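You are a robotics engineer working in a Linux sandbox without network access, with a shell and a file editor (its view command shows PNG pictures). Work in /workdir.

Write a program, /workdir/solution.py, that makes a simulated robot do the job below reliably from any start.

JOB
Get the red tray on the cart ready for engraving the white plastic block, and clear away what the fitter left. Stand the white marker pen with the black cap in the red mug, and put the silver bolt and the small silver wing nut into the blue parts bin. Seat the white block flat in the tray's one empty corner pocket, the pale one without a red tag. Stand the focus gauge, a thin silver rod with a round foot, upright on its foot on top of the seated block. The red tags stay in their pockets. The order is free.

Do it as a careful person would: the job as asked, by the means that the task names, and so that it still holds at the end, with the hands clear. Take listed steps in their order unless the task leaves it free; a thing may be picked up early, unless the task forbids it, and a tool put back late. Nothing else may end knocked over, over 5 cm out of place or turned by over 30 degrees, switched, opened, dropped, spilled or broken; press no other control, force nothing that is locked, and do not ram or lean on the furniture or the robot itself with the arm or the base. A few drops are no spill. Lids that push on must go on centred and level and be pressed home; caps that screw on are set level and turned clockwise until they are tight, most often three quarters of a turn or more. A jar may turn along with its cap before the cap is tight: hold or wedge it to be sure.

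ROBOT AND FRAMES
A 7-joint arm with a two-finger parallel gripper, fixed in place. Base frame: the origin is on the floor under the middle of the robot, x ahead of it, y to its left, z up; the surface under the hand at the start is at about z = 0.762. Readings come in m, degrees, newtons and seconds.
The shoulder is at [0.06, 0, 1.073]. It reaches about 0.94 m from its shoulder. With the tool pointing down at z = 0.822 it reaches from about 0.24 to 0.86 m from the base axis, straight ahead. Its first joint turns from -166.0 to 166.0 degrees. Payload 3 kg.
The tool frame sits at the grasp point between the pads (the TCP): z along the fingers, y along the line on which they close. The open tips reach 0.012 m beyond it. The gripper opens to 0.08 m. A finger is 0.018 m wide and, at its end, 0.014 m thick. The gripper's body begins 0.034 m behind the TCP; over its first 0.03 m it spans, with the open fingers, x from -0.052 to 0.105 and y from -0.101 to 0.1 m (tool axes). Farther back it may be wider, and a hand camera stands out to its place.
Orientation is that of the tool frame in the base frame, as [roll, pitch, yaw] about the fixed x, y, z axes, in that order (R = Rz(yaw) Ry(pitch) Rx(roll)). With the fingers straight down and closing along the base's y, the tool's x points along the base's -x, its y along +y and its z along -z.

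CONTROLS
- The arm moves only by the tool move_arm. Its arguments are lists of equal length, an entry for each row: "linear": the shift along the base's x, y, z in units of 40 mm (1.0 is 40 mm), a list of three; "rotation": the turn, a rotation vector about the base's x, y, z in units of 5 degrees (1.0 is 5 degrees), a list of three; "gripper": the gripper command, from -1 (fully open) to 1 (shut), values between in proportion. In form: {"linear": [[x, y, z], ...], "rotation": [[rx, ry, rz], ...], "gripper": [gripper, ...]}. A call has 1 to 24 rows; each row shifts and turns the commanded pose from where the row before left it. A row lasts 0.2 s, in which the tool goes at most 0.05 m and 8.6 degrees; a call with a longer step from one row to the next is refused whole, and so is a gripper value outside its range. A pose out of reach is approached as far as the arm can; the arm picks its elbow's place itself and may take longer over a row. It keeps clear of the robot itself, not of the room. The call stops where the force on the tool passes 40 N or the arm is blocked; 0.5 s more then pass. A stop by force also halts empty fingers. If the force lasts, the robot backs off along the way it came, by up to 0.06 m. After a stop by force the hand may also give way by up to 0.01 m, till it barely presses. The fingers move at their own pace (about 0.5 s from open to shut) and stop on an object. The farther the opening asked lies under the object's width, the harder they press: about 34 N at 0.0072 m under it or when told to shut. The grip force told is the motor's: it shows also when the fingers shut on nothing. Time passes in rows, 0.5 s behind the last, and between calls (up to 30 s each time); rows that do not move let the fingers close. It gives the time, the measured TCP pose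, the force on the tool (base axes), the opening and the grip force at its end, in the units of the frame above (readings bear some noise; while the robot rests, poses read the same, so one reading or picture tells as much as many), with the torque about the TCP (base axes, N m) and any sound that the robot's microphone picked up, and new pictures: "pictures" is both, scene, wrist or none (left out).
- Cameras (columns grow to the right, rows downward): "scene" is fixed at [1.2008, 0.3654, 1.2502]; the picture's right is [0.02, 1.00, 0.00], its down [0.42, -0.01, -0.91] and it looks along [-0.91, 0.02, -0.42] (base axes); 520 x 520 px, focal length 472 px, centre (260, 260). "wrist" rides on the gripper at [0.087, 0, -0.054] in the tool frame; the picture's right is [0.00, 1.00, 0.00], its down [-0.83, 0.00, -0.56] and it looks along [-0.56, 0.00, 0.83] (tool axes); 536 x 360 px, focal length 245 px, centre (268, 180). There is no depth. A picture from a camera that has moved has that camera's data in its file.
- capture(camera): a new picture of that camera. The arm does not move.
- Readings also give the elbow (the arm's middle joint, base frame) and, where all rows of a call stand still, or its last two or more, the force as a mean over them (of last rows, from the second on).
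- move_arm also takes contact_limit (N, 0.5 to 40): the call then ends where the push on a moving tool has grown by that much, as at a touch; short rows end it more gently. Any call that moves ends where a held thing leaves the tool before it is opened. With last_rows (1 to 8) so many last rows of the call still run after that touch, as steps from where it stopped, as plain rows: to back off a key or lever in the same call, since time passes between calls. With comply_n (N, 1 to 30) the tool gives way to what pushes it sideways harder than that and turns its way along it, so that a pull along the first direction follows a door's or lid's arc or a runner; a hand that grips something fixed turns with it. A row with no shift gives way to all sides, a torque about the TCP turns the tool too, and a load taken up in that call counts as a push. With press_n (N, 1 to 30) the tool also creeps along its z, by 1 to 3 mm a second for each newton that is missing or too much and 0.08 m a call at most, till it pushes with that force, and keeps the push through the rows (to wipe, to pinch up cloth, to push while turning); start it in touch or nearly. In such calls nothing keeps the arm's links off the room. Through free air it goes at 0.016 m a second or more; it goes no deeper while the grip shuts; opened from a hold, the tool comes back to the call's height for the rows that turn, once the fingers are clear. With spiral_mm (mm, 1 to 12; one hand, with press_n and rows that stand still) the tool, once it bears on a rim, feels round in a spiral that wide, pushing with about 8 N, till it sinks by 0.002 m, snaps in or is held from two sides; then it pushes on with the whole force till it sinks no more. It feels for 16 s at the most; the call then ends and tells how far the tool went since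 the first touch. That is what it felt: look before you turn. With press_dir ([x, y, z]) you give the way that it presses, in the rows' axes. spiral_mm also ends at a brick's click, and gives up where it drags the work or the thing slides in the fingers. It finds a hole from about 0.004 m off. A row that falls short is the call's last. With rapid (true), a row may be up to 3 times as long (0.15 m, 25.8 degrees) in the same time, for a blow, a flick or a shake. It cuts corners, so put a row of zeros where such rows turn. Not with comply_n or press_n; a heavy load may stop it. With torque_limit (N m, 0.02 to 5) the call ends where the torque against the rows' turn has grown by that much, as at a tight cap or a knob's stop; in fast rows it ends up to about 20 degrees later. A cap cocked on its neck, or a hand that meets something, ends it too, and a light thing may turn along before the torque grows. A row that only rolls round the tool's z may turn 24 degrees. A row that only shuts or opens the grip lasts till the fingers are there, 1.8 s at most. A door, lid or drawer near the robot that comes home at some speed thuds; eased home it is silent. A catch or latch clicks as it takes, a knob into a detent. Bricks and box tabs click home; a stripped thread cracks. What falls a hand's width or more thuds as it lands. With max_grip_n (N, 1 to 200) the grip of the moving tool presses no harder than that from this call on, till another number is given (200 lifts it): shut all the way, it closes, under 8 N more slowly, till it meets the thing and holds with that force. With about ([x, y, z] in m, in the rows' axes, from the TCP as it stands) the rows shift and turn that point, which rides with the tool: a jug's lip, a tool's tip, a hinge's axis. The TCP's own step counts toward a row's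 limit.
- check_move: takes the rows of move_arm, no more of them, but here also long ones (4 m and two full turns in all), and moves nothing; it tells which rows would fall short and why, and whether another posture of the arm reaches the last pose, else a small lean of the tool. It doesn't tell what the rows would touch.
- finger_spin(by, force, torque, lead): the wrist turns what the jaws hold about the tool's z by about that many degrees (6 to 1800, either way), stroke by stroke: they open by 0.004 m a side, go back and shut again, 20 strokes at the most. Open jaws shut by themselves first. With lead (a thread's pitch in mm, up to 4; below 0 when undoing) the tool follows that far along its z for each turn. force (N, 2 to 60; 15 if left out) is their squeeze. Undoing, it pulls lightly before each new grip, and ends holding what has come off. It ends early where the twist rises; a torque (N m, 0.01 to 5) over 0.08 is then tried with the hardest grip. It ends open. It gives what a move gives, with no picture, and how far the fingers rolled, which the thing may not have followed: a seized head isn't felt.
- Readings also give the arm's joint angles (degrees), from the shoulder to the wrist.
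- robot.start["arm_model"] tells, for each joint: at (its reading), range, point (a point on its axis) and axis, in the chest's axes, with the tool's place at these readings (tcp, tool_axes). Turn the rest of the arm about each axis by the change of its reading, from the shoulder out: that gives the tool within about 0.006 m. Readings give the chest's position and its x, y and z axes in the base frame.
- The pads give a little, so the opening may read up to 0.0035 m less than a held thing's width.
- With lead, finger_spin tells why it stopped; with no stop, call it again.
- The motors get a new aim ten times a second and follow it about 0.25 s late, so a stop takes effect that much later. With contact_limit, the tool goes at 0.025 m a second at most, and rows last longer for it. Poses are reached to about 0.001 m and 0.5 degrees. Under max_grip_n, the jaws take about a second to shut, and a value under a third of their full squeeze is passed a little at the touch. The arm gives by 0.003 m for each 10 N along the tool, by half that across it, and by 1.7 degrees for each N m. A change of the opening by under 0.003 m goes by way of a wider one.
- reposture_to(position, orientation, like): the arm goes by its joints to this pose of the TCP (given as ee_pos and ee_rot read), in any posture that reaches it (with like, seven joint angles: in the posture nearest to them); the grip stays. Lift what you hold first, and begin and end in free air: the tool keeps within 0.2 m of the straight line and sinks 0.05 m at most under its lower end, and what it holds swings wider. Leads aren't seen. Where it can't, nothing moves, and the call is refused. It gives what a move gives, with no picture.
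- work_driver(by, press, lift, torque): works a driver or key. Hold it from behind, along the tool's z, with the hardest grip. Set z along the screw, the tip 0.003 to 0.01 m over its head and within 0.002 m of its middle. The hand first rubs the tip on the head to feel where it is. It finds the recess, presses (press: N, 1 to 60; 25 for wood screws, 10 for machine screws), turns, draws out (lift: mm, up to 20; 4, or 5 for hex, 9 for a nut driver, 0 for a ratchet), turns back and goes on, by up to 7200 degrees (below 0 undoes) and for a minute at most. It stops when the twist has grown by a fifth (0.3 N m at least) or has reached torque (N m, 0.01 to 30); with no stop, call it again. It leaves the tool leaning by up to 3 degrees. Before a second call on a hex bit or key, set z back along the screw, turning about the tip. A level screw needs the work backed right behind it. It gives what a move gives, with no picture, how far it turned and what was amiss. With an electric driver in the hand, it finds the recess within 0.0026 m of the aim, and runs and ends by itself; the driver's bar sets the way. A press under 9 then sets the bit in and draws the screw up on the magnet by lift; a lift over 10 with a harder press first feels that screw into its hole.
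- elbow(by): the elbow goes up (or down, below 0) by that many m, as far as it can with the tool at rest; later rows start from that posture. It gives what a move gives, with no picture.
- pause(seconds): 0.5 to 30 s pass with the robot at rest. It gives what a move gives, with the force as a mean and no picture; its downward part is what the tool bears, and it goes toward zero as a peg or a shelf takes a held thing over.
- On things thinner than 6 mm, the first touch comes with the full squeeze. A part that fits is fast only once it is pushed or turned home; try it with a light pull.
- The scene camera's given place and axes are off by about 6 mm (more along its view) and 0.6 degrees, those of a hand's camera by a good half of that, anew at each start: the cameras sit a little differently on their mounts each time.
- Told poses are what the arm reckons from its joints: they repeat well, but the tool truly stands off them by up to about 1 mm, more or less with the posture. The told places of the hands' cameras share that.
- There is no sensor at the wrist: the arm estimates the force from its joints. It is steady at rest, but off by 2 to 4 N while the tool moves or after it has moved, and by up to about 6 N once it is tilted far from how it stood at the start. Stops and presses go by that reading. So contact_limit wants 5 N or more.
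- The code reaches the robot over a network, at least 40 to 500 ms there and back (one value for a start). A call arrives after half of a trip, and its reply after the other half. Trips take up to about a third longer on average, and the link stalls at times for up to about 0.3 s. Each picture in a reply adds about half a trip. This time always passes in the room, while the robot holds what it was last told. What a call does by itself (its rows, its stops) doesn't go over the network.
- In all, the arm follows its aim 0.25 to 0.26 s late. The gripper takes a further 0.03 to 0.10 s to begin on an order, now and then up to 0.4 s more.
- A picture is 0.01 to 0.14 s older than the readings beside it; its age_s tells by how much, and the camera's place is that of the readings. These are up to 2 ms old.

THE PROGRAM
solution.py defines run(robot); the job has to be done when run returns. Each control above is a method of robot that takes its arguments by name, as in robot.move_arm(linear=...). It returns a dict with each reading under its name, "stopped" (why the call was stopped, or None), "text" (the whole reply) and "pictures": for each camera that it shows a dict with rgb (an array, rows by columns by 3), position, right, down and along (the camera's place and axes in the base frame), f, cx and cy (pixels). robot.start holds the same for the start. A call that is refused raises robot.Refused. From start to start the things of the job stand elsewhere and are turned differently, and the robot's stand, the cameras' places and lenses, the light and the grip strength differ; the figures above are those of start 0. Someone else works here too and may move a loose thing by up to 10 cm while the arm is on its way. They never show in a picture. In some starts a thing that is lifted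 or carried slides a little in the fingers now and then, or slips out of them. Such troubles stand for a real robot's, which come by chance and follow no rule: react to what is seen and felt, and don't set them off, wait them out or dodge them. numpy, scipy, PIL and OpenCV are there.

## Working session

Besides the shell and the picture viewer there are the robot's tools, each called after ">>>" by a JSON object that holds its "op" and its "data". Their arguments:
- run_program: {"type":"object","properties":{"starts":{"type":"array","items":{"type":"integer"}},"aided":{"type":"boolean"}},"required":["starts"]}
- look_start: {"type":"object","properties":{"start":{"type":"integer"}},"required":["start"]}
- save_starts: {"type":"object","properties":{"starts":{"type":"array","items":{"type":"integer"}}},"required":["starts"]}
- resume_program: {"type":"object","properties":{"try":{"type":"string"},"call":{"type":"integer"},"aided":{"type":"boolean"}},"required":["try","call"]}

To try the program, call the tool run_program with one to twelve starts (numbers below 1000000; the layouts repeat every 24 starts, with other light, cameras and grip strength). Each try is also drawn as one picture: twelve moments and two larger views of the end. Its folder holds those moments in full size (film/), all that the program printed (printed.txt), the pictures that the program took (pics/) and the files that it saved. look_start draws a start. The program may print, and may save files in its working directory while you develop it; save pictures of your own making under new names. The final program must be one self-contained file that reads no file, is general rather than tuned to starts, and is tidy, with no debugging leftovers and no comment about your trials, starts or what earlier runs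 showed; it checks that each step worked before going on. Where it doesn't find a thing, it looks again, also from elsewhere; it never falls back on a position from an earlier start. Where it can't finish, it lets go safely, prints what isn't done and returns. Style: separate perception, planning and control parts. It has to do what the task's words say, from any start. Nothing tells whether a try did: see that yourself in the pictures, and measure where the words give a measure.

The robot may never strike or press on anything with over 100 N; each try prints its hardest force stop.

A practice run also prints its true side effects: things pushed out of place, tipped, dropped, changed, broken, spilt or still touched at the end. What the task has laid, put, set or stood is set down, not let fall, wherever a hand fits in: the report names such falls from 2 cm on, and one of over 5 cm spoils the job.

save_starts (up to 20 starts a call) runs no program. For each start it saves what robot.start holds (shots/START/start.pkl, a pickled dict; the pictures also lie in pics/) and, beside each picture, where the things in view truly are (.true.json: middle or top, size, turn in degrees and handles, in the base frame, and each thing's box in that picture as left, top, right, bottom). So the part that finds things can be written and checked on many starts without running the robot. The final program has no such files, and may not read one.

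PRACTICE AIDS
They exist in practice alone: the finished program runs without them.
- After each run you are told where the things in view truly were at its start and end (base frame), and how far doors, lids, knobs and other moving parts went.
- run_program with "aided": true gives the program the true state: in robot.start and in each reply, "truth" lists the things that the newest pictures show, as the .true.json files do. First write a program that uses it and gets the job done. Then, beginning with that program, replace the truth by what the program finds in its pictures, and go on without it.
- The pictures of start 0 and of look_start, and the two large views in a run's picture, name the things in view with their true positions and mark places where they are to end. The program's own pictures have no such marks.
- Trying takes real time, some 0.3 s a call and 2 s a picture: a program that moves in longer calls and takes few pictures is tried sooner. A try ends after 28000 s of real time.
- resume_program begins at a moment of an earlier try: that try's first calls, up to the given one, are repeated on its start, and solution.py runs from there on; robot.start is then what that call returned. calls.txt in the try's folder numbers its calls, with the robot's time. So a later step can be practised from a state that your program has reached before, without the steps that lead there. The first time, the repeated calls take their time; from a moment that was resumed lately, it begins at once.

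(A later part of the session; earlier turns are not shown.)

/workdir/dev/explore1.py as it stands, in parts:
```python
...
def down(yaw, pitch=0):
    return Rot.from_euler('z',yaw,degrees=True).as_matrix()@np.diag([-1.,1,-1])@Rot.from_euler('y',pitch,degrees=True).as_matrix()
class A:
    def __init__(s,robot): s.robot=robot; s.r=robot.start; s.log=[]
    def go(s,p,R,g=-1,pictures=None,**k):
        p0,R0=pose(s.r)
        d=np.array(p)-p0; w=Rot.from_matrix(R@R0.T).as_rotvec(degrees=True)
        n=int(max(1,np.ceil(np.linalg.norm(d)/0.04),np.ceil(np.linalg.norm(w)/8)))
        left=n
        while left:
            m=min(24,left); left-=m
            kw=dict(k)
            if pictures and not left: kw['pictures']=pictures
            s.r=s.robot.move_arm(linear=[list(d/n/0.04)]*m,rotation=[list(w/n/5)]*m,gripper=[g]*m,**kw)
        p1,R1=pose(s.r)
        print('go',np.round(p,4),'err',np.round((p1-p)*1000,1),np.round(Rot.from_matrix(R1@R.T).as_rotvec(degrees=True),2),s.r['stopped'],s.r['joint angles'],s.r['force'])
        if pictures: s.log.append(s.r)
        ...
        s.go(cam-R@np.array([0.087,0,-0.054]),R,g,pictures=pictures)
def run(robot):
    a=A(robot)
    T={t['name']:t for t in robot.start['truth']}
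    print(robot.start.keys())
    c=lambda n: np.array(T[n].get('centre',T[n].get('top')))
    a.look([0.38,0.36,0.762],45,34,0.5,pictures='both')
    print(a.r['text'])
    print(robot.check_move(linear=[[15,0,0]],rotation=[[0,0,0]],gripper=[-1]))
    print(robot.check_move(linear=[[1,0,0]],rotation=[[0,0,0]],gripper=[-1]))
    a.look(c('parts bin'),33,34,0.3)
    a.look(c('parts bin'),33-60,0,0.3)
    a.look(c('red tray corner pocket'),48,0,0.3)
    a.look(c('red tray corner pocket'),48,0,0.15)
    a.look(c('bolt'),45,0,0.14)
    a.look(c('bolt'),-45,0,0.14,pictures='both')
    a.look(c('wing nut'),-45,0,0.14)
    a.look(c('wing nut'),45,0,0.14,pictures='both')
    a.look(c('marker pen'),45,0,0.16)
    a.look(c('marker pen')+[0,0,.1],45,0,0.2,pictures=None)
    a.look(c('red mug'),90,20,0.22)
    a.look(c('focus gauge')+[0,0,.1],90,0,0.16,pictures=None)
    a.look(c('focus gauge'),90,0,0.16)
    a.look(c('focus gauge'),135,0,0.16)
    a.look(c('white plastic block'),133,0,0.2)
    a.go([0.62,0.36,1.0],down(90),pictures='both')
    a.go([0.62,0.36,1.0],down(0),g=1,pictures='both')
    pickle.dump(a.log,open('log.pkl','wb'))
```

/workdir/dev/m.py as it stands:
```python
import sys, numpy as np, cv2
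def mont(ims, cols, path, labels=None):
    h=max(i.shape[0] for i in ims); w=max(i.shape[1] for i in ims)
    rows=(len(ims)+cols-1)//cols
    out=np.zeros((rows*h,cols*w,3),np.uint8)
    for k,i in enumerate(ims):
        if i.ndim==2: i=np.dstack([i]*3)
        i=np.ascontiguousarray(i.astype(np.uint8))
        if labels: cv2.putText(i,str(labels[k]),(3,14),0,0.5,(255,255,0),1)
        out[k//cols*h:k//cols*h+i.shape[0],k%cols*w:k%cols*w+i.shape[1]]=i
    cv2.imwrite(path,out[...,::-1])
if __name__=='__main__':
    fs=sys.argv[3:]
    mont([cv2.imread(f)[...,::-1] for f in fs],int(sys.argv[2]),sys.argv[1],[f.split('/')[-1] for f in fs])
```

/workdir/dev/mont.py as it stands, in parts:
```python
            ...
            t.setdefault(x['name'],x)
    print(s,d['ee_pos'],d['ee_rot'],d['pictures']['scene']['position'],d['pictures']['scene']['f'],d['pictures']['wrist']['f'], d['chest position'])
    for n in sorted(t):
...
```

View /workdir/dev/a.png

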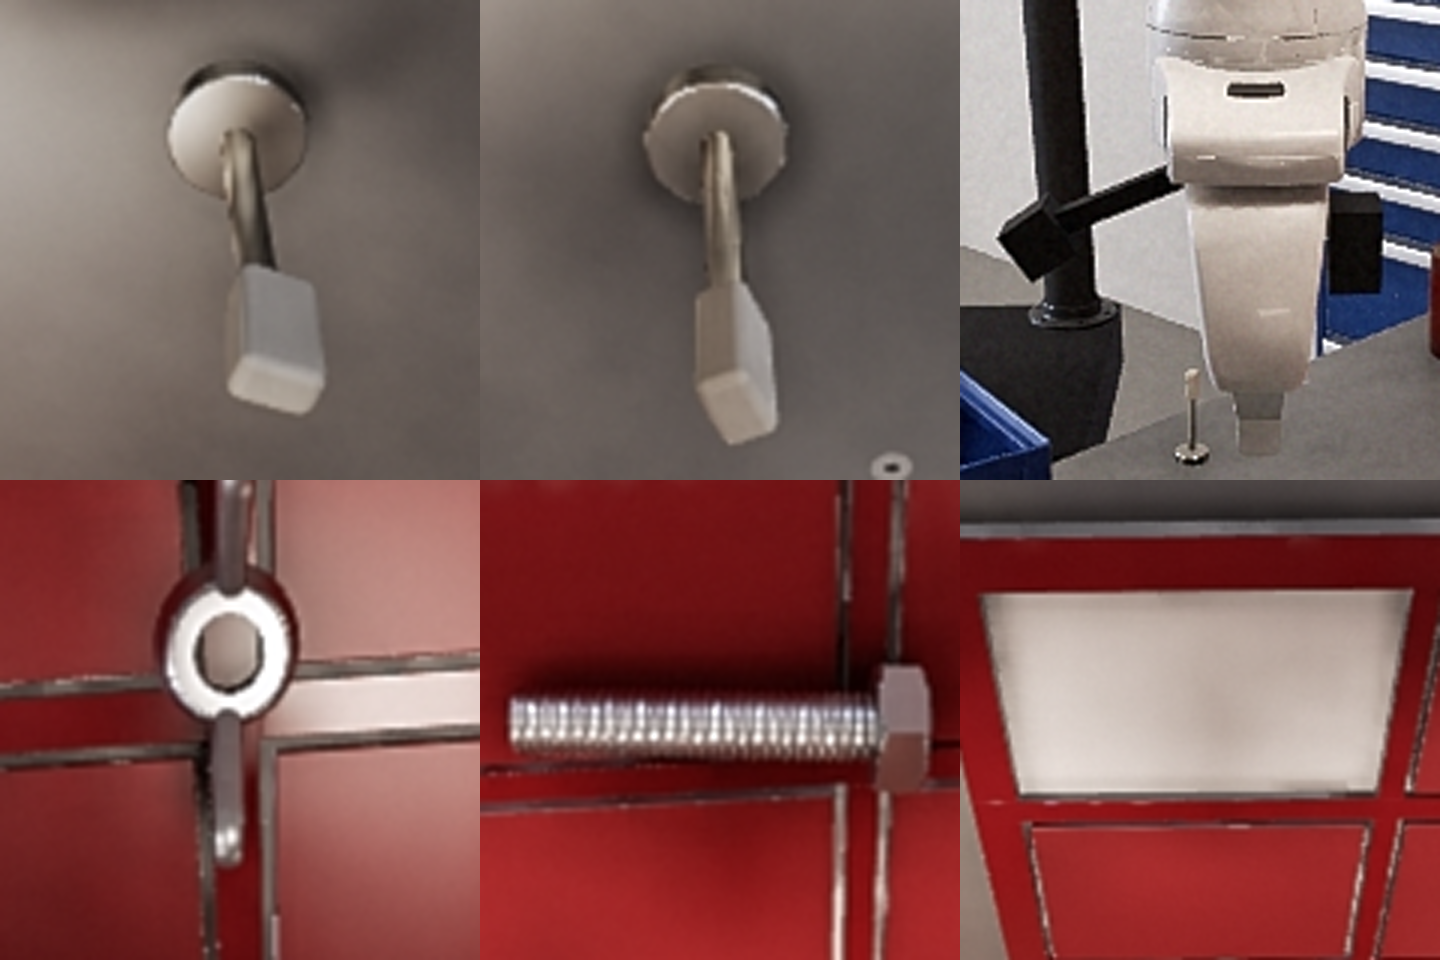

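```bash
cd /workdir; cat > dev/t.py <<'E'
import cv2, numpy as np, sys, pickle
sys.path.insert(0,'dev')
from m import mont
from scipy.spatial.transform import Rotation as Rot
L=pickle.load(open('runs/003_start0/log.pkl','rb'))
def proj(p,X):
    d=np.array(X)-p['position']; z=d@p['along']
    return np.stack([p['cx']+p['f']*(d@p['right'])/z,p['cy']+p['f']*(d@p['down'])/z],-1)
out=[]
for r,ax,off in((L[-2],0,0),(L[-1],1,-0.03)):
    p=r['pictures']['scene']; t=np.array(r['ee_pos']); R=Rot.from_euler('xyz',r['ee_rot'],degrees=True).as_matrix()
    a,z=np.meshgrid(np.arange(-130,130,.4)/1000,np.arange(-220,30,.4)/1000)
    X=np.zeros(a.shape+(3,)); X[...,ax]=a; X[...,2]=z; X[...,1-ax]=off
    uv=proj(p,X@R.T+t).astype(np.float32)
    im=cv2.remap(p['rgb'],uv[...,0],uv[...,1],cv2.INTER_CUBIC)
    im=(255*(im/255.)**0.6).astype(np.uint8)
    for v in range(-120,130,20):
        x=int((v+130)/.4); cv2.line(im,(x,0),(x,624),(0,255,0),1); cv2.putText(im,str(v),(x+1,620),0,0.35,(255,255,0))
    for v in range(-200,30,20):
        y=int((v+220)/.4); cv2.line(im,(0,y),(650,y),(0,255,0),1); cv2.putText(im,str(v),(0,y-2),0,0.35,(255,255,0))
    out.append(im)
mont(out,2,'dev/a.png')
for r in L:
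    if 'wrist' in r['pictures']:
        p=r['pictures']['wrist']; t=np.array(r['ee_pos']); R=Rot.from_euler('xyz',r['ee_rot'],degrees=True).as_matrix()
        print(np.round(R.T@(p['position']-t),4),np.round(R.T@p['along'],4),np.round(R.T@p['right'],4),p['age_s'])
E
python3 dev/t.py
```

```text
[ 0.0874 -0.     -0.0538] [-5.636e-01  3.000e-04  8.260e-01] [7.e-04 1.e+00 0.e+00] 0.112
[ 0.0871 -0.0002 -0.0541] [-5.626e-01 -7.000e-04  8.268e-01] [8.0e-04 1.0e+00 1.4e-03] 0.107
[ 0.0866 -0.0001 -0.054 ] [-0.563   0.0022  0.8265] [ 0.002   1.     -0.0012] 0.109
[ 0.0867 -0.0002 -0.0545] [-5.635e-01  1.000e-04  8.261e-01] [0.0017 1.     0.0011] 0.117
[ 0.0867 -0.0003 -0.0544] [-0.5629  0.001   0.8266] [ 1.1e-03  1.0e+00 -5.0e-04] 0.124
[ 0.0866  0.0001 -0.054 ] [-5.632e-01  5.000e-04  8.263e-01] [ 9.e-04  1.e+00 -1.e-04] 0.123
[ 0.0865 -0.0002 -0.0545] [-0.5625  0.0014  0.8268] [ 1.900e-03  9.999e-01 -4.000e-04] 0.104
[ 0.0864 -0.0003 -0.0545] [-0.5629  0.0026  0.8266] [ 0.0014  1.0001 -0.0022] 0.107
[ 0.0866  0.0001 -0.0547] [-5.623e-01  7.000e-04  8.269e-01] [ 7.e-04  1.e+00 -3.e-04] 0.125
[ 0.0868 -0.0003 -0.0542] [-5.628e-01  4.000e-04  8.266e-01] [1.e-03 1.e+00 1.e-04] 0.119
[ 0.0869  0.     -0.054 ] [-5.620e-01 -3.000e-04  8.271e-01] [6.e-04 1.e+00 9.e-04] 0.108
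[ 0.0869  0.     -0.0545] [-0.5625 -0.      0.8267] [8.e-04 1.e+00 7.e-04] 0.128
[ 0.0868  0.0003 -0.0542] [-5.619e-01 -1.000e-04  8.272e-01] [0.0017 1.     0.0013] 0.111
[ 0.0863  0.0002 -0.0544] [-5.621e-01 -4.000e-04  8.271e-01] [0.0012 1.     0.0014] 0.114
[ 0.0866  0.0004 -0.0542] [-5.623e-01  6.000e-04  8.269e-01] [2.e-03 1.e+00 7.e-04] 0.129
[ 0.0868 -0.0003 -0.0541] [-0.5637  0.0011  0.826 ] [ 1.9e-03  1.0e+00 -1.0e-04] 0.117
```

View /workdir/dev/a.png

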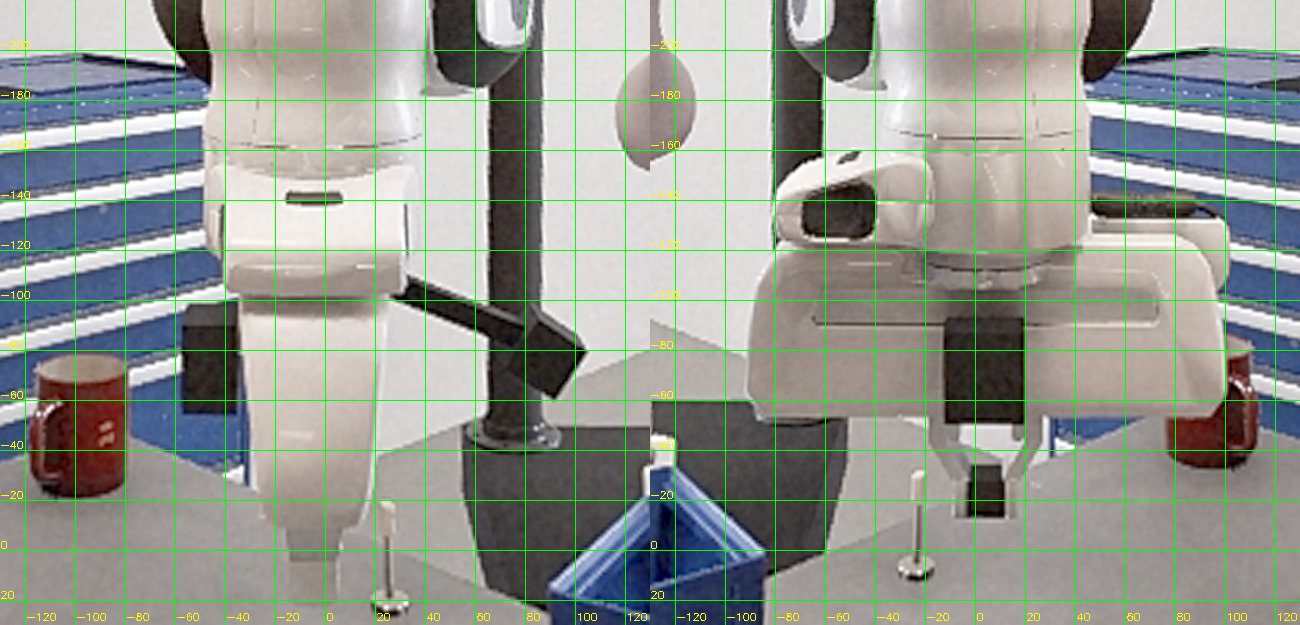

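```bash
cd /workdir; python3 - <<'E'
s=open('dev/explore1.py').read()
s=s[:s.index('def run(robot)')]
open('dev/base1.py','w').write(s)
s+='''
def grip(a,g,**k):
    a.r=a.robot.move_arm(linear=[[0,0,0]],rotation=[[0,0,0]],gripper=[g],**k)
    print('grip',g,a.r['opening'],a.r['grasp_force'],a.r['force'],a.r['stopped'],[l for l in a.r['text'].split('\\n') if 'sound' in l or 'hear' in l])
    if k.get('pictures'): a.log.append(a.r)
def run(robot):
    a=A(robot)
    T={t['name']:t for t in robot.start['truth']}
    c=lambda n: np.array(T[n].get('centre',T[n].get('top')))
    b=c('bolt'); 
    a.go([b[0],b[1],0.85],down(-45),g=0)
    a.go([b[0],b[1],0.85],down(-45),g=0)
    a.go([b[0],b[1],0.85],down(-45),g=0)
    a.r=robot.pause(seconds=1); print(a.r['ee_pos'],a.r['ee_rot'])
    a.r=robot.pause(seconds=1); print(a.r['ee_pos'],a.r['ee_rot'])
    a.go([b[0],b[1],0.80],down(-45),g=0)
    a.go([b[0],b[1],0.783],down(-45),g=0,contact_limit=6)
    grip(a,1,pictures='wrist')
    a.go([b[0],b[1],0.95],down(-45),g=1,pictures='wrist')
    k=c('parts bin'); ax=np.array([np.cos(np.radians(33)),np.sin(np.radians(33)),0])
    a.go([k[0],k[1],0.95],down(33),g=1)
    a.go([k[0],k[1],0.87],down(33),g=1)
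    a.go([k[0],k[1],0.80],down(33),g=1,contact_limit=6)
    print(a.r['text'])
    grip(a,0.2,pictures='both')
    print(a.r['text'])
    a.go([k[0],k[1],0.95],down(33),g=0)
    n=c('wing nut')
    a.go([n[0],n[1],0.95],down(45,-15),g=-0.6)
    a.go([n[0],n[1],0.85],down(45,-15),g=-0.6,pictures='wrist')
    a.go([n[0],n[1],0.80],down(45,-15),g=-0.6)
    a.go([n[0],n[1],0.785],down(45,-15),g=-0.6,contact_limit=6)
    grip(a,1,pictures='wrist')
    a.go([n[0],n[1],0.95],down(45,-15),g=1,pictures='wrist')
    print(a.r['opening'])
    k=k-0.054*ax
    a.go([k[0],k[1],0.95],down(33,33),g=1)
    a.go([k[0],k[1],0.86],down(33,33),g=1,pictures='both')
    a.go([k[0],k[1],0.785],down(33,33),g=1,contact_limit=6,pictures='both')
    print(a.r['text'])
    grip(a,-0.3,pictures='both')
    a.go([k[0],k[1],1.0],down(33,33),g=-0.3,pictures='wrist')
    pickle.dump(a.log,open('log.pkl','wb'))
'''
open('solution.py','w').write(s)
E
```

```text
(no output)
```

>>> {"op": "run_program", "data": {"starts": [0], "aided": true}}

```text
start 0: the program ran to its end; ended at 52 s after 25 calls; force stops 0; side effects: none; picture: runs/004_start0/film.png
truly, at the start (base frame, m): marker pen middle [0.367, 0.562, 0.778], turned -45.0 degrees; red mug middle [0.016, 0.56, 0.811], turned 24.0 degrees; bolt middle [0.621, 0.566, 0.778], turned -45.0 degrees; parts bin middle [0.446, 0.1, 0.824], turned 33.0 degrees; wing nut middle [0.486, 0.705, 0.779], turned -45.0 degrees; white plastic block middle [0.361, 0.298, 0.769], turned 43.0 degrees; red tray corner pocket top [0.54, 0.445, 0.766], turned -42.0 degrees; focus gauge middle [0.213, 0.308, 0.798], turned -21.0 degrees; nut middle [0.455, 0.17, 0.77], turned 171.0 degrees; nut middle [0.431, 0.153, 0.77], turned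 132.0 degrees; nut middle [0.405, 0.135, 0.77], turned 143.0 degrees; nut middle [0.421, 0.111, 0.77], turned 138.0 degrees; nut middle [0.382, 0.118, 0.77], turned 154.0 degrees; red tag blank middle [0.478, 0.499, 0.768], turned -42.0 degrees; nut middle [0.395, 0.092, 0.77], turned 171.0 degrees; red tag blank middle [0.576, 0.486, 0.768], turned -42.0 degrees
truly, at the end (base frame, m): marker pen middle [0.367, 0.562, 0.778], turned -45.0 degrees; red mug middle [0.016, 0.56, 0.811], turned 24.0 degrees; bolt middle [0.446, 0.101, 0.775], turned 32.0 degrees; parts bin middle [0.446, 0.1, 0.824], turned 34.0 degrees; wing nut middle [0.41, 0.075, 0.773], turned -50.0 degrees; white plastic block middle [0.361, 0.298, 0.769], turned 43.0 degrees; red tray corner pocket top [0.54, 0.445, 0.766], turned -41.0 degrees; focus gauge middle [0.213, 0.308, 0.798], turned -21.0 degrees; nut middle [0.395, 0.094, 0.77], turned 172.0 degrees; nut middle [0.421, 0.111, 0.77], turned 138.0 degrees; nut middle [0.382, 0.118, 0.77], turned 154.0 degrees; nut middle [0.405, 0.135, 0.77], turned 143.0 degrees; nut middle [0.364, 0.144, 0.77], turned 157.0 degrees; nut middle [0.431, 0.153, 0.77], turned 132.0 degrees; nut middle [0.384, 0.163, 0.77], turned 127.0 degrees; nut middle [0.412, 0.181, 0.77], turned 137.0 degrees
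, -147.0]
force: [-0.2, -0.3, 0.8]
mean force: [-0.12, -0.75, 0.58]
moment: [0.13, 0.17, -0.04]
opening: 0.0317
grasp_force: 0.0
joint angles: [20.5, 9.0, -5.3, 155.7, 1.8, 15.4, -19.6]
elbow: [0.185, 0.0389, 1.372]
joints allow a turn about the tool's z of: [180.0, -240.0]
chest position: [0.0, 0.0001, 1.0729]
chest axes: [[1.0, 0.0, 0.0], [0.0, 1.0, 0.0], [0.0, 0.0, 1.0]]
go [0.446 0.1   0.95 ] err [-0.3 -0.4 -0.5] [0.25 0.16 0.  ] None [20.1, -14.4, -5.9, 154.6, -1.9, 39.7, -17.3] [0.2, -1.7, 0.2]
go [0.486 0.705 0.95 ] err [ 1.  -0.1  1.1] [-0.  -0.  -0.1] None [53.3, 52.9, 10.4, 59.9, -14.6, 53.7, 20.9] [-0.7, -1.5, -0.2]
go [0.486 0.705 0.85 ] err [ 0.3 -0.6 -0.7] [-0.  -0.  -0.1] None [53.8, 60.9, 9.1, 60.6, -15.8, 45.1, 22.2] [-0.1, -0.3, -0.6]
go [0.486 0.705 0.8  ] err [-1.3  1.  -0.7] [-0.  -0.  -0.1] None [54.5, 66.8, 8.4, 57.3, -16.1, 42.4, 22.6] [0.0, -1.4, 0.7]
go [0.486 0.705 0.785] err [ 0.4 -0.1 -0.3] [-0.  -0.  -0.1] None [54.6, 68.7, 8.2, 56.0, -16.1, 41.8, 22.4] [0.2, -1.2, 0.2]
grip 1 0.0366 34.6 [-1.0, -1.4, -0.5] None []
go [0.486 0.705 0.95 ] err [ 0.1 -0.6 -0.6] [-0.07  0.07 -0.1 ] None [53.5, 52.8, 10.0, 60.3, -14.3, 53.5, 20.8] [-0.1, -0.2, -0.8]
0.0366
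go [0.4007 0.0706 0.95  ] err [-0.8  0.8 -0.1] [ 0.12 -0.04  0.05] None [16.4, -4.5, 0.1, 141.4, -9.1, 75.2, -11.7] [-0.5, -2.1, 0.4]
go [0.4007 0.0706 0.86  ] err [ 0.6 -0.3 -0.1] [ 0.05 -0.08  0.1 ] None [15.8, 7.3, 0.0, 143.5, -10.5, 61.3, -9.5] [0.2, -2.8, -0.9]
go [0.4007 0.0706 0.785 ] err [0.6 0.5 4.3] [ 0.12 -0.04  0.05] stopped in row 2: the force on the tool changed by as much as was asked; the commanded pose now lies on the row's line, as far along as the tool got [18.5, 18.6, -2.9, 142.5, -10.9, 51.2, -8.2] [-0.4, -2.2, 3.8]
clock: 48.0
ee_pos: [0.4013, 0.0711, 0.7893]
ee_rot: [179.9, -32.9, -146.9]
force: [-0.4, -2.2, 3.8]
moment: [0.21, 0.16, -0.14]
opening: 0.0365
grasp_force: 34.4
joint angles: [18.5, 18.6, -2.9, 142.5, -10.9, 51.2, -8.2]
elbow: [0.2308, 0.0531, 1.3459]
joints allow a turn about the tool's z of: [180.0, -210.0]
chest position: [-0.0001, 0.0001, 1.0729]
chest axes: [[1.0, 0.0, 0.0001], [0.0, 1.0, 0.0], [-0.0001, 0.0, 1.0]]
stopped in row 2: the force on the tool changed by as much as was asked; the commanded pose now lies on the row's line, as far along as the tool got
grip -0.3 0.0515 0.0 [0.6, -2.3, -0.5] None []
go [0.4007 0.0706 1.    ] err [-0.8 -0.2  0.2] [ 0.23 -0.21  0.05] None [18.3, -9.7, -1.7, 138.7, -9.0, 82.8, -12.6] [-0.9, -2.4, 1.3]
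```

```bash
cd /workdir; grep -E '^(go|grip|\[)' runs/004_start0/printed.txt | head -15 | cut -c1-200;  P=runs/004_start0/pics; ls $P | grep png | tr '\n' ' '; python3 dev/m.py dev/a.png 3 $(ls $P/*wrist.png | tail -n +2 | head -9)
```

```text
go [0.621 0.566 0.85 ] err [-0.6 -0.3  0.2] [ 0.07 -0.07 -0.1 ] None [45.5, 65.4, -0.6, 47.4, 0.5, 67.1, 90.2] [0.8, -1.6, -1.6]
go [0.621 0.566 0.85 ] err [ 0.5  0.  -0.7] [-0.07  0.07 -0.  ] None [45.5, 66.6, -0.5, 45.3, 0.5, 68.3, 90.1] [0.3, -2.1, -0.1]
go [0.621 0.566 0.85 ] err [0.7 0.1 0.9] [-0.07  0.07 -0.  ] None [45.5, 66.4, -0.5, 45.4, 0.5, 68.3, 90.1] [0.6, -1.3, -0.4]
[0.6217, 0.5661, 0.8507] [-179.9, 0.0, 135.0]
[0.6217, 0.5661, 0.8507] [-179.9, 0.0, 135.0]
go [0.621 0.566 0.8  ] err [-0.7  0.1  0.1] [-0.07  0.07 -0.  ] None [45.6, 71.6, -0.6, 43.3, 0.6, 65.2, 90.2] [-0.1, -1.2, -0.5]
go [0.621 0.566 0.783] err [-0.5 -0.1  0.5] [-0.07  0.07 -0.  ] None [45.5, 74.1, -0.6, 41.3, 0.6, 64.7, 90.1] [0.1, -2.2, 0.6]
grip 1 0.0086 34.1 [-0.4, -1.9, 0.8] None []
go [0.621 0.566 0.95 ] err [ 0.2 -0.2 -1.2] [ 0. -0. -0.] None [45.6, 60.7, -0.7, 41.5, 0.6, 77.8, 90.1] [1.1, -0.1, -0.2]
go [0.446 0.1   0.95 ] err [-0.7  1.   0.3] [0.25 0.16 0.2 ] None [20.1, -14.4, -5.8, 154.5, -1.8, 40.0, -17.3] [-0.1, -0.6, -1.6]
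go [0.446 0.1   0.87 ] err [ 0.7 -0.9  0.9] [ 0.19 -0.11  0.1 ] None [20.4, -1.6, -6.1, 156.6, 0.0, 24.7, -18.8] [-0.8, -1.3, -0.4]
go [0.446 0.1   0.8  ] err [-0.6  0.2 15.9] [-0.42  0.09  0.1 ] stopped in row 2: the force on the tool changed by as much as was asked; the commanded pose now lies on the row's line, as far along as 
grip 0.2 0.0317 0.0 [-0.2, -0.3, 0.8] None []
go [0.446 0.1   0.95 ] err [-0.3 -0.4 -0.5] [0.25 0.16 0.  ] None [20.1, -14.4, -5.9, 154.6, -1.9, 39.7, -17.3] [0.2, -1.7, 0.2]
go [0.486 0.705 0.95 ] err [ 1.  -0.1  1.1] [-0.  -0.  -0.1] None [53.3, 52.9, 10.4, 59.9, -14.6, 53.7, 20.9] [-0.7, -1.5, -0.2]
000_scene.png 000_wrist.png 010_wrist.png 011_wrist.png 016_scene.png 016_wrist.png 020_wrist.png 023_wrist.png 025_wrist.png 028_scene.png 028_wrist.png 029_scene.png 029_wrist.png 030_scene.png 030_wrist.png 031_wrist.png 
```

View /workdir/dev/a.png

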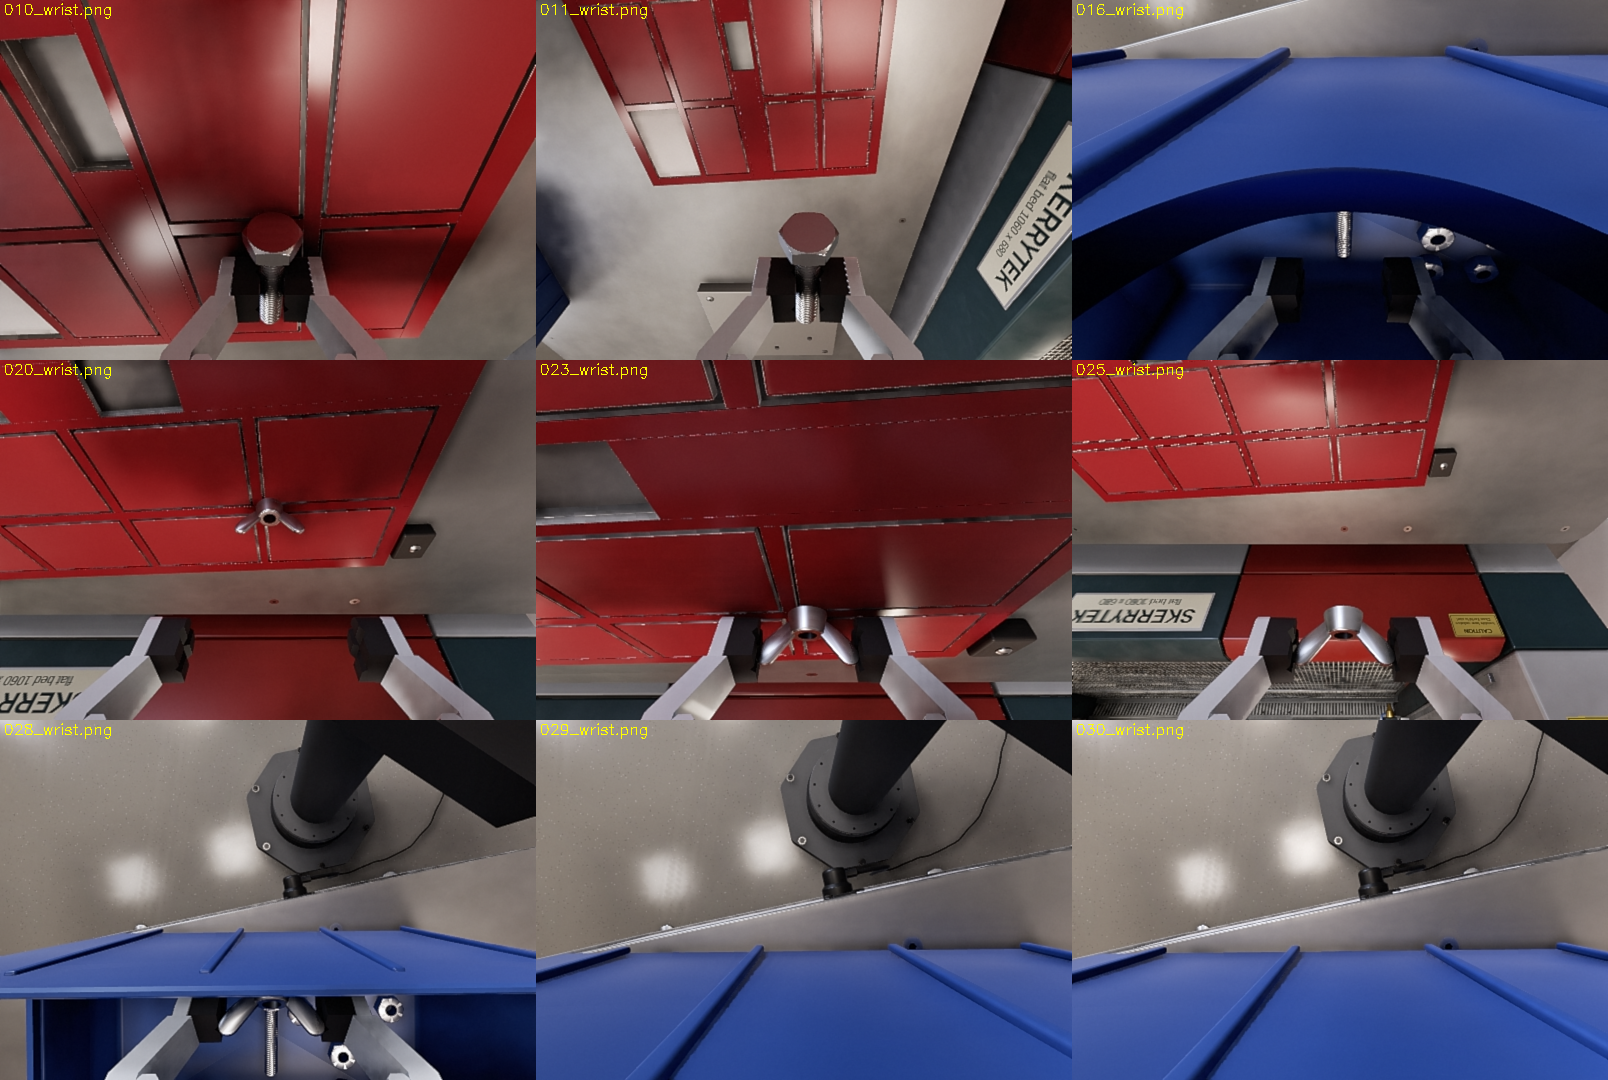

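```bash
cd /workdir; cat > dev/meas.py <<'E'
import cv2, numpy as np, sys, pickle
sys.path.insert(0,'dev')
from m import mont
from scipy.spatial.transform import Rotation as Rot
from scipy.optimize import least_squares
from scipy.ndimage import map_coordinates
L=pickle.load(open('runs/003_start0/log.pkl','rb'))
W=[r['pictures']['wrist'] for r in L]
def cam(p,c):
    R=Rot.from_matrix(np.column_stack([p['right'],p['down'],p['along']])).as_matrix()
    return p['position']+R@c[:3], R@Rot.from_rotvec(c[3:6]).as_matrix()
def proj(p,X,c):
    t,R=cam(p,c); d=(np.array(X)-t)@R
    return d[...,:2]/d[...,2:]*p['f']+[p['cx']-.5,p['cy']-.5]
def rect(cx,cy,a,b,n,sgn):
    P=[];N=[]
    for s in(-1,1):
        for t in np.linspace(-.85,.85,n):
            P+=[[cx+t*a/2,cy+s*b/2,0],[cx+s*a/2,cy+t*b/2,0]];N+=[[0,s*sgn,0],[s*sgn,0,0]]
    return np.array(P),np.array(N,float)
def model(x):
    P1,N1=rect(0,0,x[10],x[11],30,1);P2,N2=rect(x[12],x[13],x[14],x[15],12,-1)
    R=Rot.from_euler('z',x[9]).as_matrix()
    return np.vstack([P1,P2])@R.T+x[6:9],np.vstack([N1,N2])@R.T
x=np.array([0,0,0,0,0,0,.509,.597,.769,np.radians(-41.6),.345,.257,.124,-.0935,.077,.049]);x0=x.copy()
sig=np.array([.003]*3+[.006]*3+[1,1,.0001,1]+[.01]*6)
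for span in(8,4,2.5,2):
    obs=[]
    for i in(0,3,4,5,6,7,9,14):
        p=W[i]; f=p['rgb'].astype(float); C=f[...,0]-(f[...,1]+f[...,2])/2
        P,N=model(x); uv=proj(p,P,x); T=np.cross(N,[0,0,1]); t=proj(p,P+T*1e-4,x)-uv; t/=np.linalg.norm(t,axis=1)[:,None]
        n=t[:,::-1]*[1,-1]; n*=np.sign(((proj(p,P+N*1e-4,x)-uv)*n).sum(1))[:,None]
        s=np.arange(-span,span+.01,.1); q=uv[:,None]+s[None,:,None]*n[:,None]
        from scipy.ndimage import gaussian_filter1d
        pr=map_coordinates(C,[q[...,1],q[...,0]],order=1,mode='nearest'); d=-gaussian_filter1d(pr,6,axis=1,order=1)*10
        k=d.argmax(1); ok=(d.max(1)>15)&(k>0)&(k<len(s)-1)&(uv[:,0]>10)&(uv[:,0]<525)&(uv[:,1]>10)&(uv[:,1]<250)
        obs.append((p,ok,uv+s[k][:,None]*n,n))
    def res(x):
        P,_=model(x)
        return np.concatenate([((proj(p,P,x)-u)*n).sum(1)[ok]/.5 for p,ok,u,n in obs]+[(x-x0)/sig])
    r=least_squares(res,x,loss='soft_l1',x_scale=1e-3); x=r.x
    print(span,len(r.fun),np.median(abs(r.fun))*.5,np.round(x[:3]*1e3,2),np.round(np.degrees(x[3:6]),2),np.round(x[6:9],4),np.degrees(x[9]).round(2),np.round(x[10:],4))
print([(ok.sum(),np.median(abs(((proj(p,model(x)[0],x)-u)*n).sum(1)[ok])).round(2)) for p,ok,u,n in obs if ok.any()])
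np.save('dev/cal0.npy',x)
E
python3 dev/meas.py
```

```text
8 433 0.4437793070709449 [-3.06  1.85  4.4 ] [0.94 0.24 0.13] [0.5107 0.5961 0.769 ] -41.62 [ 0.3448  0.255   0.1239 -0.0931  0.0772  0.0494]
4 417 0.5555719660194907 [-3.54  1.99  4.9 ] [0.93 0.29 0.08] [0.5107 0.5959 0.769 ] -41.36 [ 0.3448  0.255   0.1237 -0.0934  0.0771  0.0493]
2.5 416 0.5384191705159032 [-3.56  1.98  4.91] [0.93 0.3  0.07] [0.5108 0.596  0.769 ] -41.38 [ 0.3448  0.2551  0.1237 -0.0934  0.0771  0.0493]
2 413 0.49862205045673313 [-3.63  1.93  4.8 ] [0.92 0.31 0.08] [0.5108 0.5959 0.769 ] -41.39 [ 0.3448  0.2552  0.1237 -0.0934  0.0771  0.0493]
[(np.int64(3), np.float64(0.34)), (np.int64(99), np.float64(0.62)), (np.int64(74), np.float64(0.24)), (np.int64(23), np.float64(0.29)), (np.int64(44), np.float64(0.61)), (np.int64(15), np.float64(0.72)), (np.int64(42), np.float64(0.65)), (np.int64(97), np.float64(0.68))]
```

```bash
cd /workdir; cat >> dev/meas.py <<'E'
print('per-view free pose, with k1')
def projk(p,X,c,k):
    t,R=cam(p,c); d=(np.array(X)-t)@R; q=d[...,:2]/d[...,2:]
    q=q*(1+k[0]*(q**2).sum(-1,keepdims=True))*(1+k[1])
    return q*p['f']+[p['cx']-.5,p['cy']-.5]
for usek in(0,1):
    def res2(y):
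        P,_=model(x); out=[]
        for j,(p,ok,u,n) in enumerate(obs):
            out.append(((projk(p,P,x[:6]+y[2+6*j:8+6*j],y[:2]*usek)-u)*n).sum(1)[ok]/.3)
        return np.concatenate(out+[y[2:]/np.tile([.003]*3+[.01]*3,len(obs)),y[:2]/[1,.05]])
    r=least_squares(res2,np.zeros(2+6*len(obs)),loss='soft_l1',x_scale=1e-3)
    print(r.x[:2],np.median(abs(r.fun[:413]))*.3)
    print(np.round(r.x[2:].reshape(-1,6)*([1000]*3+[57.3]*3),2))
E
python3 dev/meas.py | tail -19
```

```text
per-view free pose, with k1
[0. 0.] 0.0921374477963343
[[-0.01 -0.15  0.04  0.05 -0.03 -0.09]
 [ 0.4  -0.7   1.16  0.02 -0.03  0.01]
 [ 1.55  0.84 -0.46  0.31 -0.62 -0.08]
 [ 0.2  -0.31  0.16 -0.09 -0.16 -0.02]
 [ 0.79  0.05  1.01 -0.   -0.19 -0.16]
 [ 0.15  0.14 -0.22 -0.05  0.04 -0.06]
 [-2.44 -0.73 -1.5  -0.14  0.51 -0.  ]
 [-0.47 -0.5   0.19 -0.23  0.2   0.13]]
[-0.00059005 -0.01608014] 0.08682313238963428
[[-0.04 -0.67  0.18  0.24 -0.05 -0.11]
 [ 0.77  0.75  5.68  0.33 -0.1  -0.03]
 [ 1.14  0.95  1.79  0.39 -0.46 -0.07]
 [ 0.58 -0.66  0.41  0.03 -0.03 -0.12]
 [ 0.76  1.32  3.57  0.42 -0.18 -0.15]
 [ 0.01 -0.81  1.25  0.15  0.05  0.11]
 [-1.62 -0.01  1.52  0.15  0.35 -0.04]
 [-0.35 -1.01  5.9  -0.29  0.2   0.17]]
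```

```bash
cd /workdir; cp dev/base1.py solution.py; cat >> solution.py <<'E'
def run(robot):
    a=A(robot)
    T={t['name']:t for t in robot.start['truth']}
    c=lambda n: np.array(T[n].get('centre',T[n].get('top')))
    def look(*x,**k):
        a.look(*x,pictures=None); robot.pause(seconds=0.5)
        r=robot.capture(camera='wrist'); 
        if not a.log: print(r['text'], r.keys())
        r['ee_pos']=a.r['ee_pos']; r['ee_rot']=a.r['ee_rot']; a.log.append(r)
    p=c('red tray corner pocket')
    look(p,45,34,0.4)
    look(p,45,34,0.22)
    look(p,45,0,0.16)
    look(p,-42,0,0.16)
    look(p,-42,0,0.28)
    look(p,138,0,0.16)
    look(p,138,20,0.25)
    look(p,220,0,0.16)
    look(p,220,0,0.28)
    look(c('wing nut'),45,-10,0.12)
    look(c('bolt'),45,10,0.12)
    look(c('marker pen'),45,25,0.15)
    look(c('marker pen')+[0,0,.1],45,25,0.2)
    look(c('red mug'),90,34,0.2)
    look(c('red mug'),114,0,0.24)
    look(c('focus gauge')+[0,0,.1],69,0,0.2)
    look(c('focus gauge'),69,-10,0.14)
    look(c('focus gauge'),159,-10,0.14)
    look(c('focus gauge')+[0,0,.1],69,0,0.25)
    look(c('parts bin'),33,34,0.25)
    look(c('parts bin'),33,0,0.33)
    look(c('parts bin'),123,0,0.33)
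    look(c('parts bin'),-57,0,0.33)
    pickle.dump(a.log,open('log.pkl','wb'))
E
```

```text
(no output)
```

>>> {"op": "run_program", "data": {"starts": [0], "aided": true}}

```text
start 0: the program ran to its end; ended at 95 s after 69 calls; force stops 0; side effects: none; picture: runs/005_start0/film.png
truly, at the start (base frame, m): marker pen middle [0.367, 0.562, 0.778], turned -45.0 degrees; red mug middle [0.016, 0.56, 0.811], turned 24.0 degrees; bolt middle [0.621, 0.566, 0.778], turned -45.0 degrees; parts bin middle [0.446, 0.1, 0.824], turned 33.0 degrees; wing nut middle [0.486, 0.705, 0.779], turned -45.0 degrees; white plastic block middle [0.361, 0.298, 0.769], turned 43.0 degrees; red tray corner pocket top [0.54, 0.445, 0.766], turned -42.0 degrees; focus gauge middle [0.213, 0.308, 0.798], turned -21.0 degrees; nut middle [0.455, 0.17, 0.77], turned 171.0 degrees; nut middle [0.431, 0.153, 0.77], turned 132.0 degrees; nut middle [0.405, 0.135, 0.77], turned 143.0 degrees; nut middle [0.421, 0.111, 0.77], turned 138.0 degrees; nut middle [0.382, 0.118, 0.77], turned 154.0 degrees; red tag blank middle [0.478, 0.499, 0.768], turned -42.0 degrees; nut middle [0.395, 0.092, 0.77], turned 171.0 degrees; red tag blank middle [0.576, 0.486, 0.768], turned -42.0 degrees
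truly, at the end (base frame, m): marker pen middle [0.367, 0.562, 0.778], turned -45.0 degrees; red mug middle [0.016, 0.56, 0.811], turned 24.0 degrees; bolt middle [0.621, 0.566, 0.778], turned -45.0 degrees; parts bin middle [0.446, 0.1, 0.824], turned 33.0 degrees; wing nut middle [0.486, 0.705, 0.779], turned -45.0 degrees; white plastic block middle [0.361, 0.298, 0.769], turned 43.0 degrees; red tray corner pocket top [0.54, 0.445, 0.766], turned -42.0 degrees; focus gauge middle [0.213, 0.308, 0.798], turned -21.0 degrees; nut middle [0.431, 0.153, 0.77], turned 132.0 degrees; nut middle [0.405, 0.135, 0.77], turned 143.0 degrees; nut middle [0.455, 0.17, 0.77], turned 171.0 degrees; nut middle [0.382, 0.118, 0.77], turned 154.0 degrees; nut middle [0.421, 0.111, 0.77], turned 138.0 degrees; nut middle [0.395, 0.092, 0.77], turned 171.0 degrees; red tag blank middle [0.478, 0.499, 0.768], turned -42.0 degrees; red tag blank middle [0.576, 0.486, 0.768], turned -42.0 degrees
2] [ 0.01 -0.14  0.1 ] None [64.4, 26.6, -17.3, 102.5, 9.6, 52.2, 84.9] [1.2, -1.6, 0.3]
go [0.5423 0.4429 0.8442] err [ 0.4  0.8 -0.4] [ 0.16 -0.27  0.2 ] None [30.1, 36.3, 13.6, 102.9, -12.2, 42.0, -88.0] [-0.3, -0.5, 1.0]
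go [0.5389 0.446  0.9277] err [-0.2 -0.3 -0.2] [ 0.06  0.35 -0.07] None [41.9, 27.9, 5.9, 102.0, -28.3, 53.6, -73.1] [-0.6, 0.3, -0.7]
go [0.5424 0.447  0.8442] err [-0.2 -0.1  0.6] [ 0.28 -0.02  0.4 ] None [19.0, 39.1, 26.3, 101.7, -23.3, 44.4, -163.3] [-0.2, -1.0, -0.4]
go [0.5942 0.4905 0.9433] err [0.2 0.2 0.4] [-0.14  0.01 -0.4 ] None [22.1, 42.3, 27.9, 79.9, -20.8, 62.9, -166.3] [-1.2, -0.8, -0.1]
go [0.494  0.713  0.8268] err [-1.7  0.4  0.1] [ 0.28  0.14 -0.15] None [61.0, 72.7, -4.3, 40.1, 2.0, 57.4, 14.3] [-0.8, -1.8, 0.5]
go [0.64   0.585  0.8191] err [-119.1  100.2    5.5] [ 11.18 -11.3    0.1 ] None [57.5, 77.4, -3.6, 30.6, 2.4, 66.3, 10.9] [-0.8, -0.2, 0.8]
go [0.3895 0.5845 0.8403] err [-0.3 -0.1 -0.7] [-0.06 -0.06  0.04] None [58.7, 54.0, 0.4, 67.1, 5.5, 83.3, 12.1] [0.5, -1.4, 0.4]
go [0.3838 0.5788 0.9896] err [-0.3  0.6  1.1] [ 0.07 -0.07  0.  ] None [58.0, 43.1, 1.4, 63.8, 5.0, 97.3, 13.8] [-0.7, -1.2, 1.6]
go [0.016  0.6009 0.9176] err [-0.7 -1.2 -0.1] [ 0.  -0.   0.1] None [81.4, 42.2, 16.7, 78.7, -7.1, 94.5, 8.9] [-0.2, -1.4, 0.2]
go [0.0356 0.5159 0.9552] err [ 0.9 -0.1 -0.6] [0.02 0.45 0.  ] None [71.7, 4.1, 20.9, 132.6, -1.4, 43.6, -20.5] [-1.8, -0.5, -0.3]
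go [0.2038 0.284  1.0092] err [-0.7  0.3  0.3] [-0.19  0.07 -0.1 ] None [57.0, -38.2, 6.7, 163.4, 5.0, 54.9, -9.5] [-0.2, -0.5, -0.8]
go [0.212  0.3055 0.8601] err [ 0.1 -0.2  0.8] [-0.28  0.11 -0.3 ] None [60.5, -8.2, 5.7, 172.3, 11.7, 6.2, -13.9] [0.3, -1.2, 1.0]
go [0.2155 0.307  0.8601] err [ 0.2 -0.6 -0.9] [0.01 0.32 0.62] None [83.3, -6.9, -22.3, 164.7, 18.6, 24.3, -115.5] [-0.3, -2.1, -0.4]
go [0.1937 0.2577 1.0505] err [ 0.3 -0.5 -0.2] [-0.24 -0.34 -0.6 ] None [55.8, -48.6, 6.6, 163.2, 5.1, 65.3, -10.3] [-0.3, -1.2, -0.5]
go [0.4801 0.1221 0.9806] err [-0.1 -0.1 -0.2] [0.46 0.06 0.02] None [30.6, 7.7, -11.5, 121.0, -6.0, 84.4, -12.0] [-0.4, -1.2, 0.6]
go [0.363  0.0461 1.0426] err [0.5 0.2 0. ] [-0.2  -0.25  0.1 ] None [25.2, -45.3, -16.1, 161.7, -13.1, 63.0, -13.3] [0.7, -0.4, -0.5]
go [0.4999 0.017  1.0426] err [0.7 0.9 0.2] [-0.3   0.28 -0.1 ] None [49.6, -23.1, -44.9, 140.1, -19.3, 58.5, -105.4] [1.1, -0.9, -1.3]
go [0.3921 0.183  1.0426] err [-0.2  0.3 -0.2] [-0.3   0.28 -0.2 ] None [24.6, -27.8, 4.2, 150.9, 2.2, 57.2, 84.3] [-0.7, -1.9, -0.1]
```

```bash
cd /workdir; sed -i "s#runs/003_start0#runs/005_start0#; s#for i in(0,3,4,5,6,7,9,14)#for i in range(9)#; s#r.fun\[:413\]#r.fun[:-60]#" dev/meas.py; python3 dev/meas.py | head -17; head -4 runs/005_start0/printed.txt | cut -c1-300;  P=runs/005_start0/pics; python3 dev/m.py dev/a.png 3 $(ls $P/*wrist.png | sed -n '2,10p')
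```

```text
8 715 0.17544322026150477 [-1.5  -0.09  3.77] [ 0.52  0.13 -0.12] [0.5099 0.5973 0.769 ] -41.31 [ 0.3452  0.2578  0.1239 -0.094   0.0778  0.0499]
4 707 0.19041787803630728 [-1.51 -0.09  3.8 ] [ 0.52  0.14 -0.13] [0.5098 0.5973 0.769 ] -41.29 [ 0.3452  0.2578  0.1239 -0.0941  0.0777  0.0499]
2.5 707 0.19613891763205463 [-1.52 -0.09  3.8 ] [ 0.52  0.14 -0.13] [0.5098 0.5973 0.769 ] -41.29 [ 0.3452  0.2577  0.1239 -0.094   0.0777  0.0499]
2 707 0.19652047710126078 [-1.51 -0.09  3.8 ] [ 0.52  0.14 -0.13] [0.5098 0.5973 0.769 ] -41.29 [ 0.3452  0.2577  0.1239 -0.094   0.0777  0.0499]
[(np.int64(82), np.float64(0.2)), (np.int64(87), np.float64(0.2)), (np.int64(70), np.float64(0.1)), (np.int64(87), np.float64(0.2)), (np.int64(108), np.float64(0.2)), (np.int64(68), np.float64(0.1)), (np.int64(87), np.float64(0.1)), (np.int64(45), np.float64(0.1)), (np.int64(57), np.float64(0.2))]
per-view free pose, with k1
[0. 0.] 0.09668097998158874
[[ 0.6   2.13 -0.2   0.31 -0.07 -0.25]
 [-1.32  0.38  1.37  0.05  0.26  0.03]
 [-0.68  0.68 -0.33  0.22  0.23  0.08]
 [ 0.84  0.75 -0.32  0.29 -0.28 -0.01]
 [-0.59  1.2  -0.31  0.21  0.03 -0.08]
 [ 0.56  0.04 -0.2   0.01 -0.24 -0.1 ]
 [ 0.89  0.27  0.54  0.06 -0.18  0.1 ]
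 [-0.42 -0.18 -0.27 -0.07  0.18  0.07]
 [-0.83  0.65 -0.22  0.07  0.18  0.06]]
[-0.00411877  0.00166662] 0.09890278227099661
go [0.5682 0.4732 1.0725] err [-21.2 -27.4   6.9] [ 2.16 -5.66 -7.35] None [41.0, 54.9, 4.0, 30.0, -2.3, 123.5, 6.3] [0.5, -2.3, 1.0]
taken dict_keys(['stopped', 'text', 'taken', 'truth', 'pictures'])
go [0.5688 0.4738 0.8926] err [-12.5 -16.2  92.5] [ 1.49 -2.71 -3.42] None [42.3, 66.8, 1.9, 22.8, -1.6, 121.5, 1.6] [0.9, -1.9, -0.1]
go [0.5378 0.4428 0.8442] err [-0.1  0.   0.6] [-0.14  0.14 -0.1 ] None [42.0, 34.8, 0.9, 103.8, -0.7, 41.6, -1.6] [-0.8, -1.2, 0.1]
```

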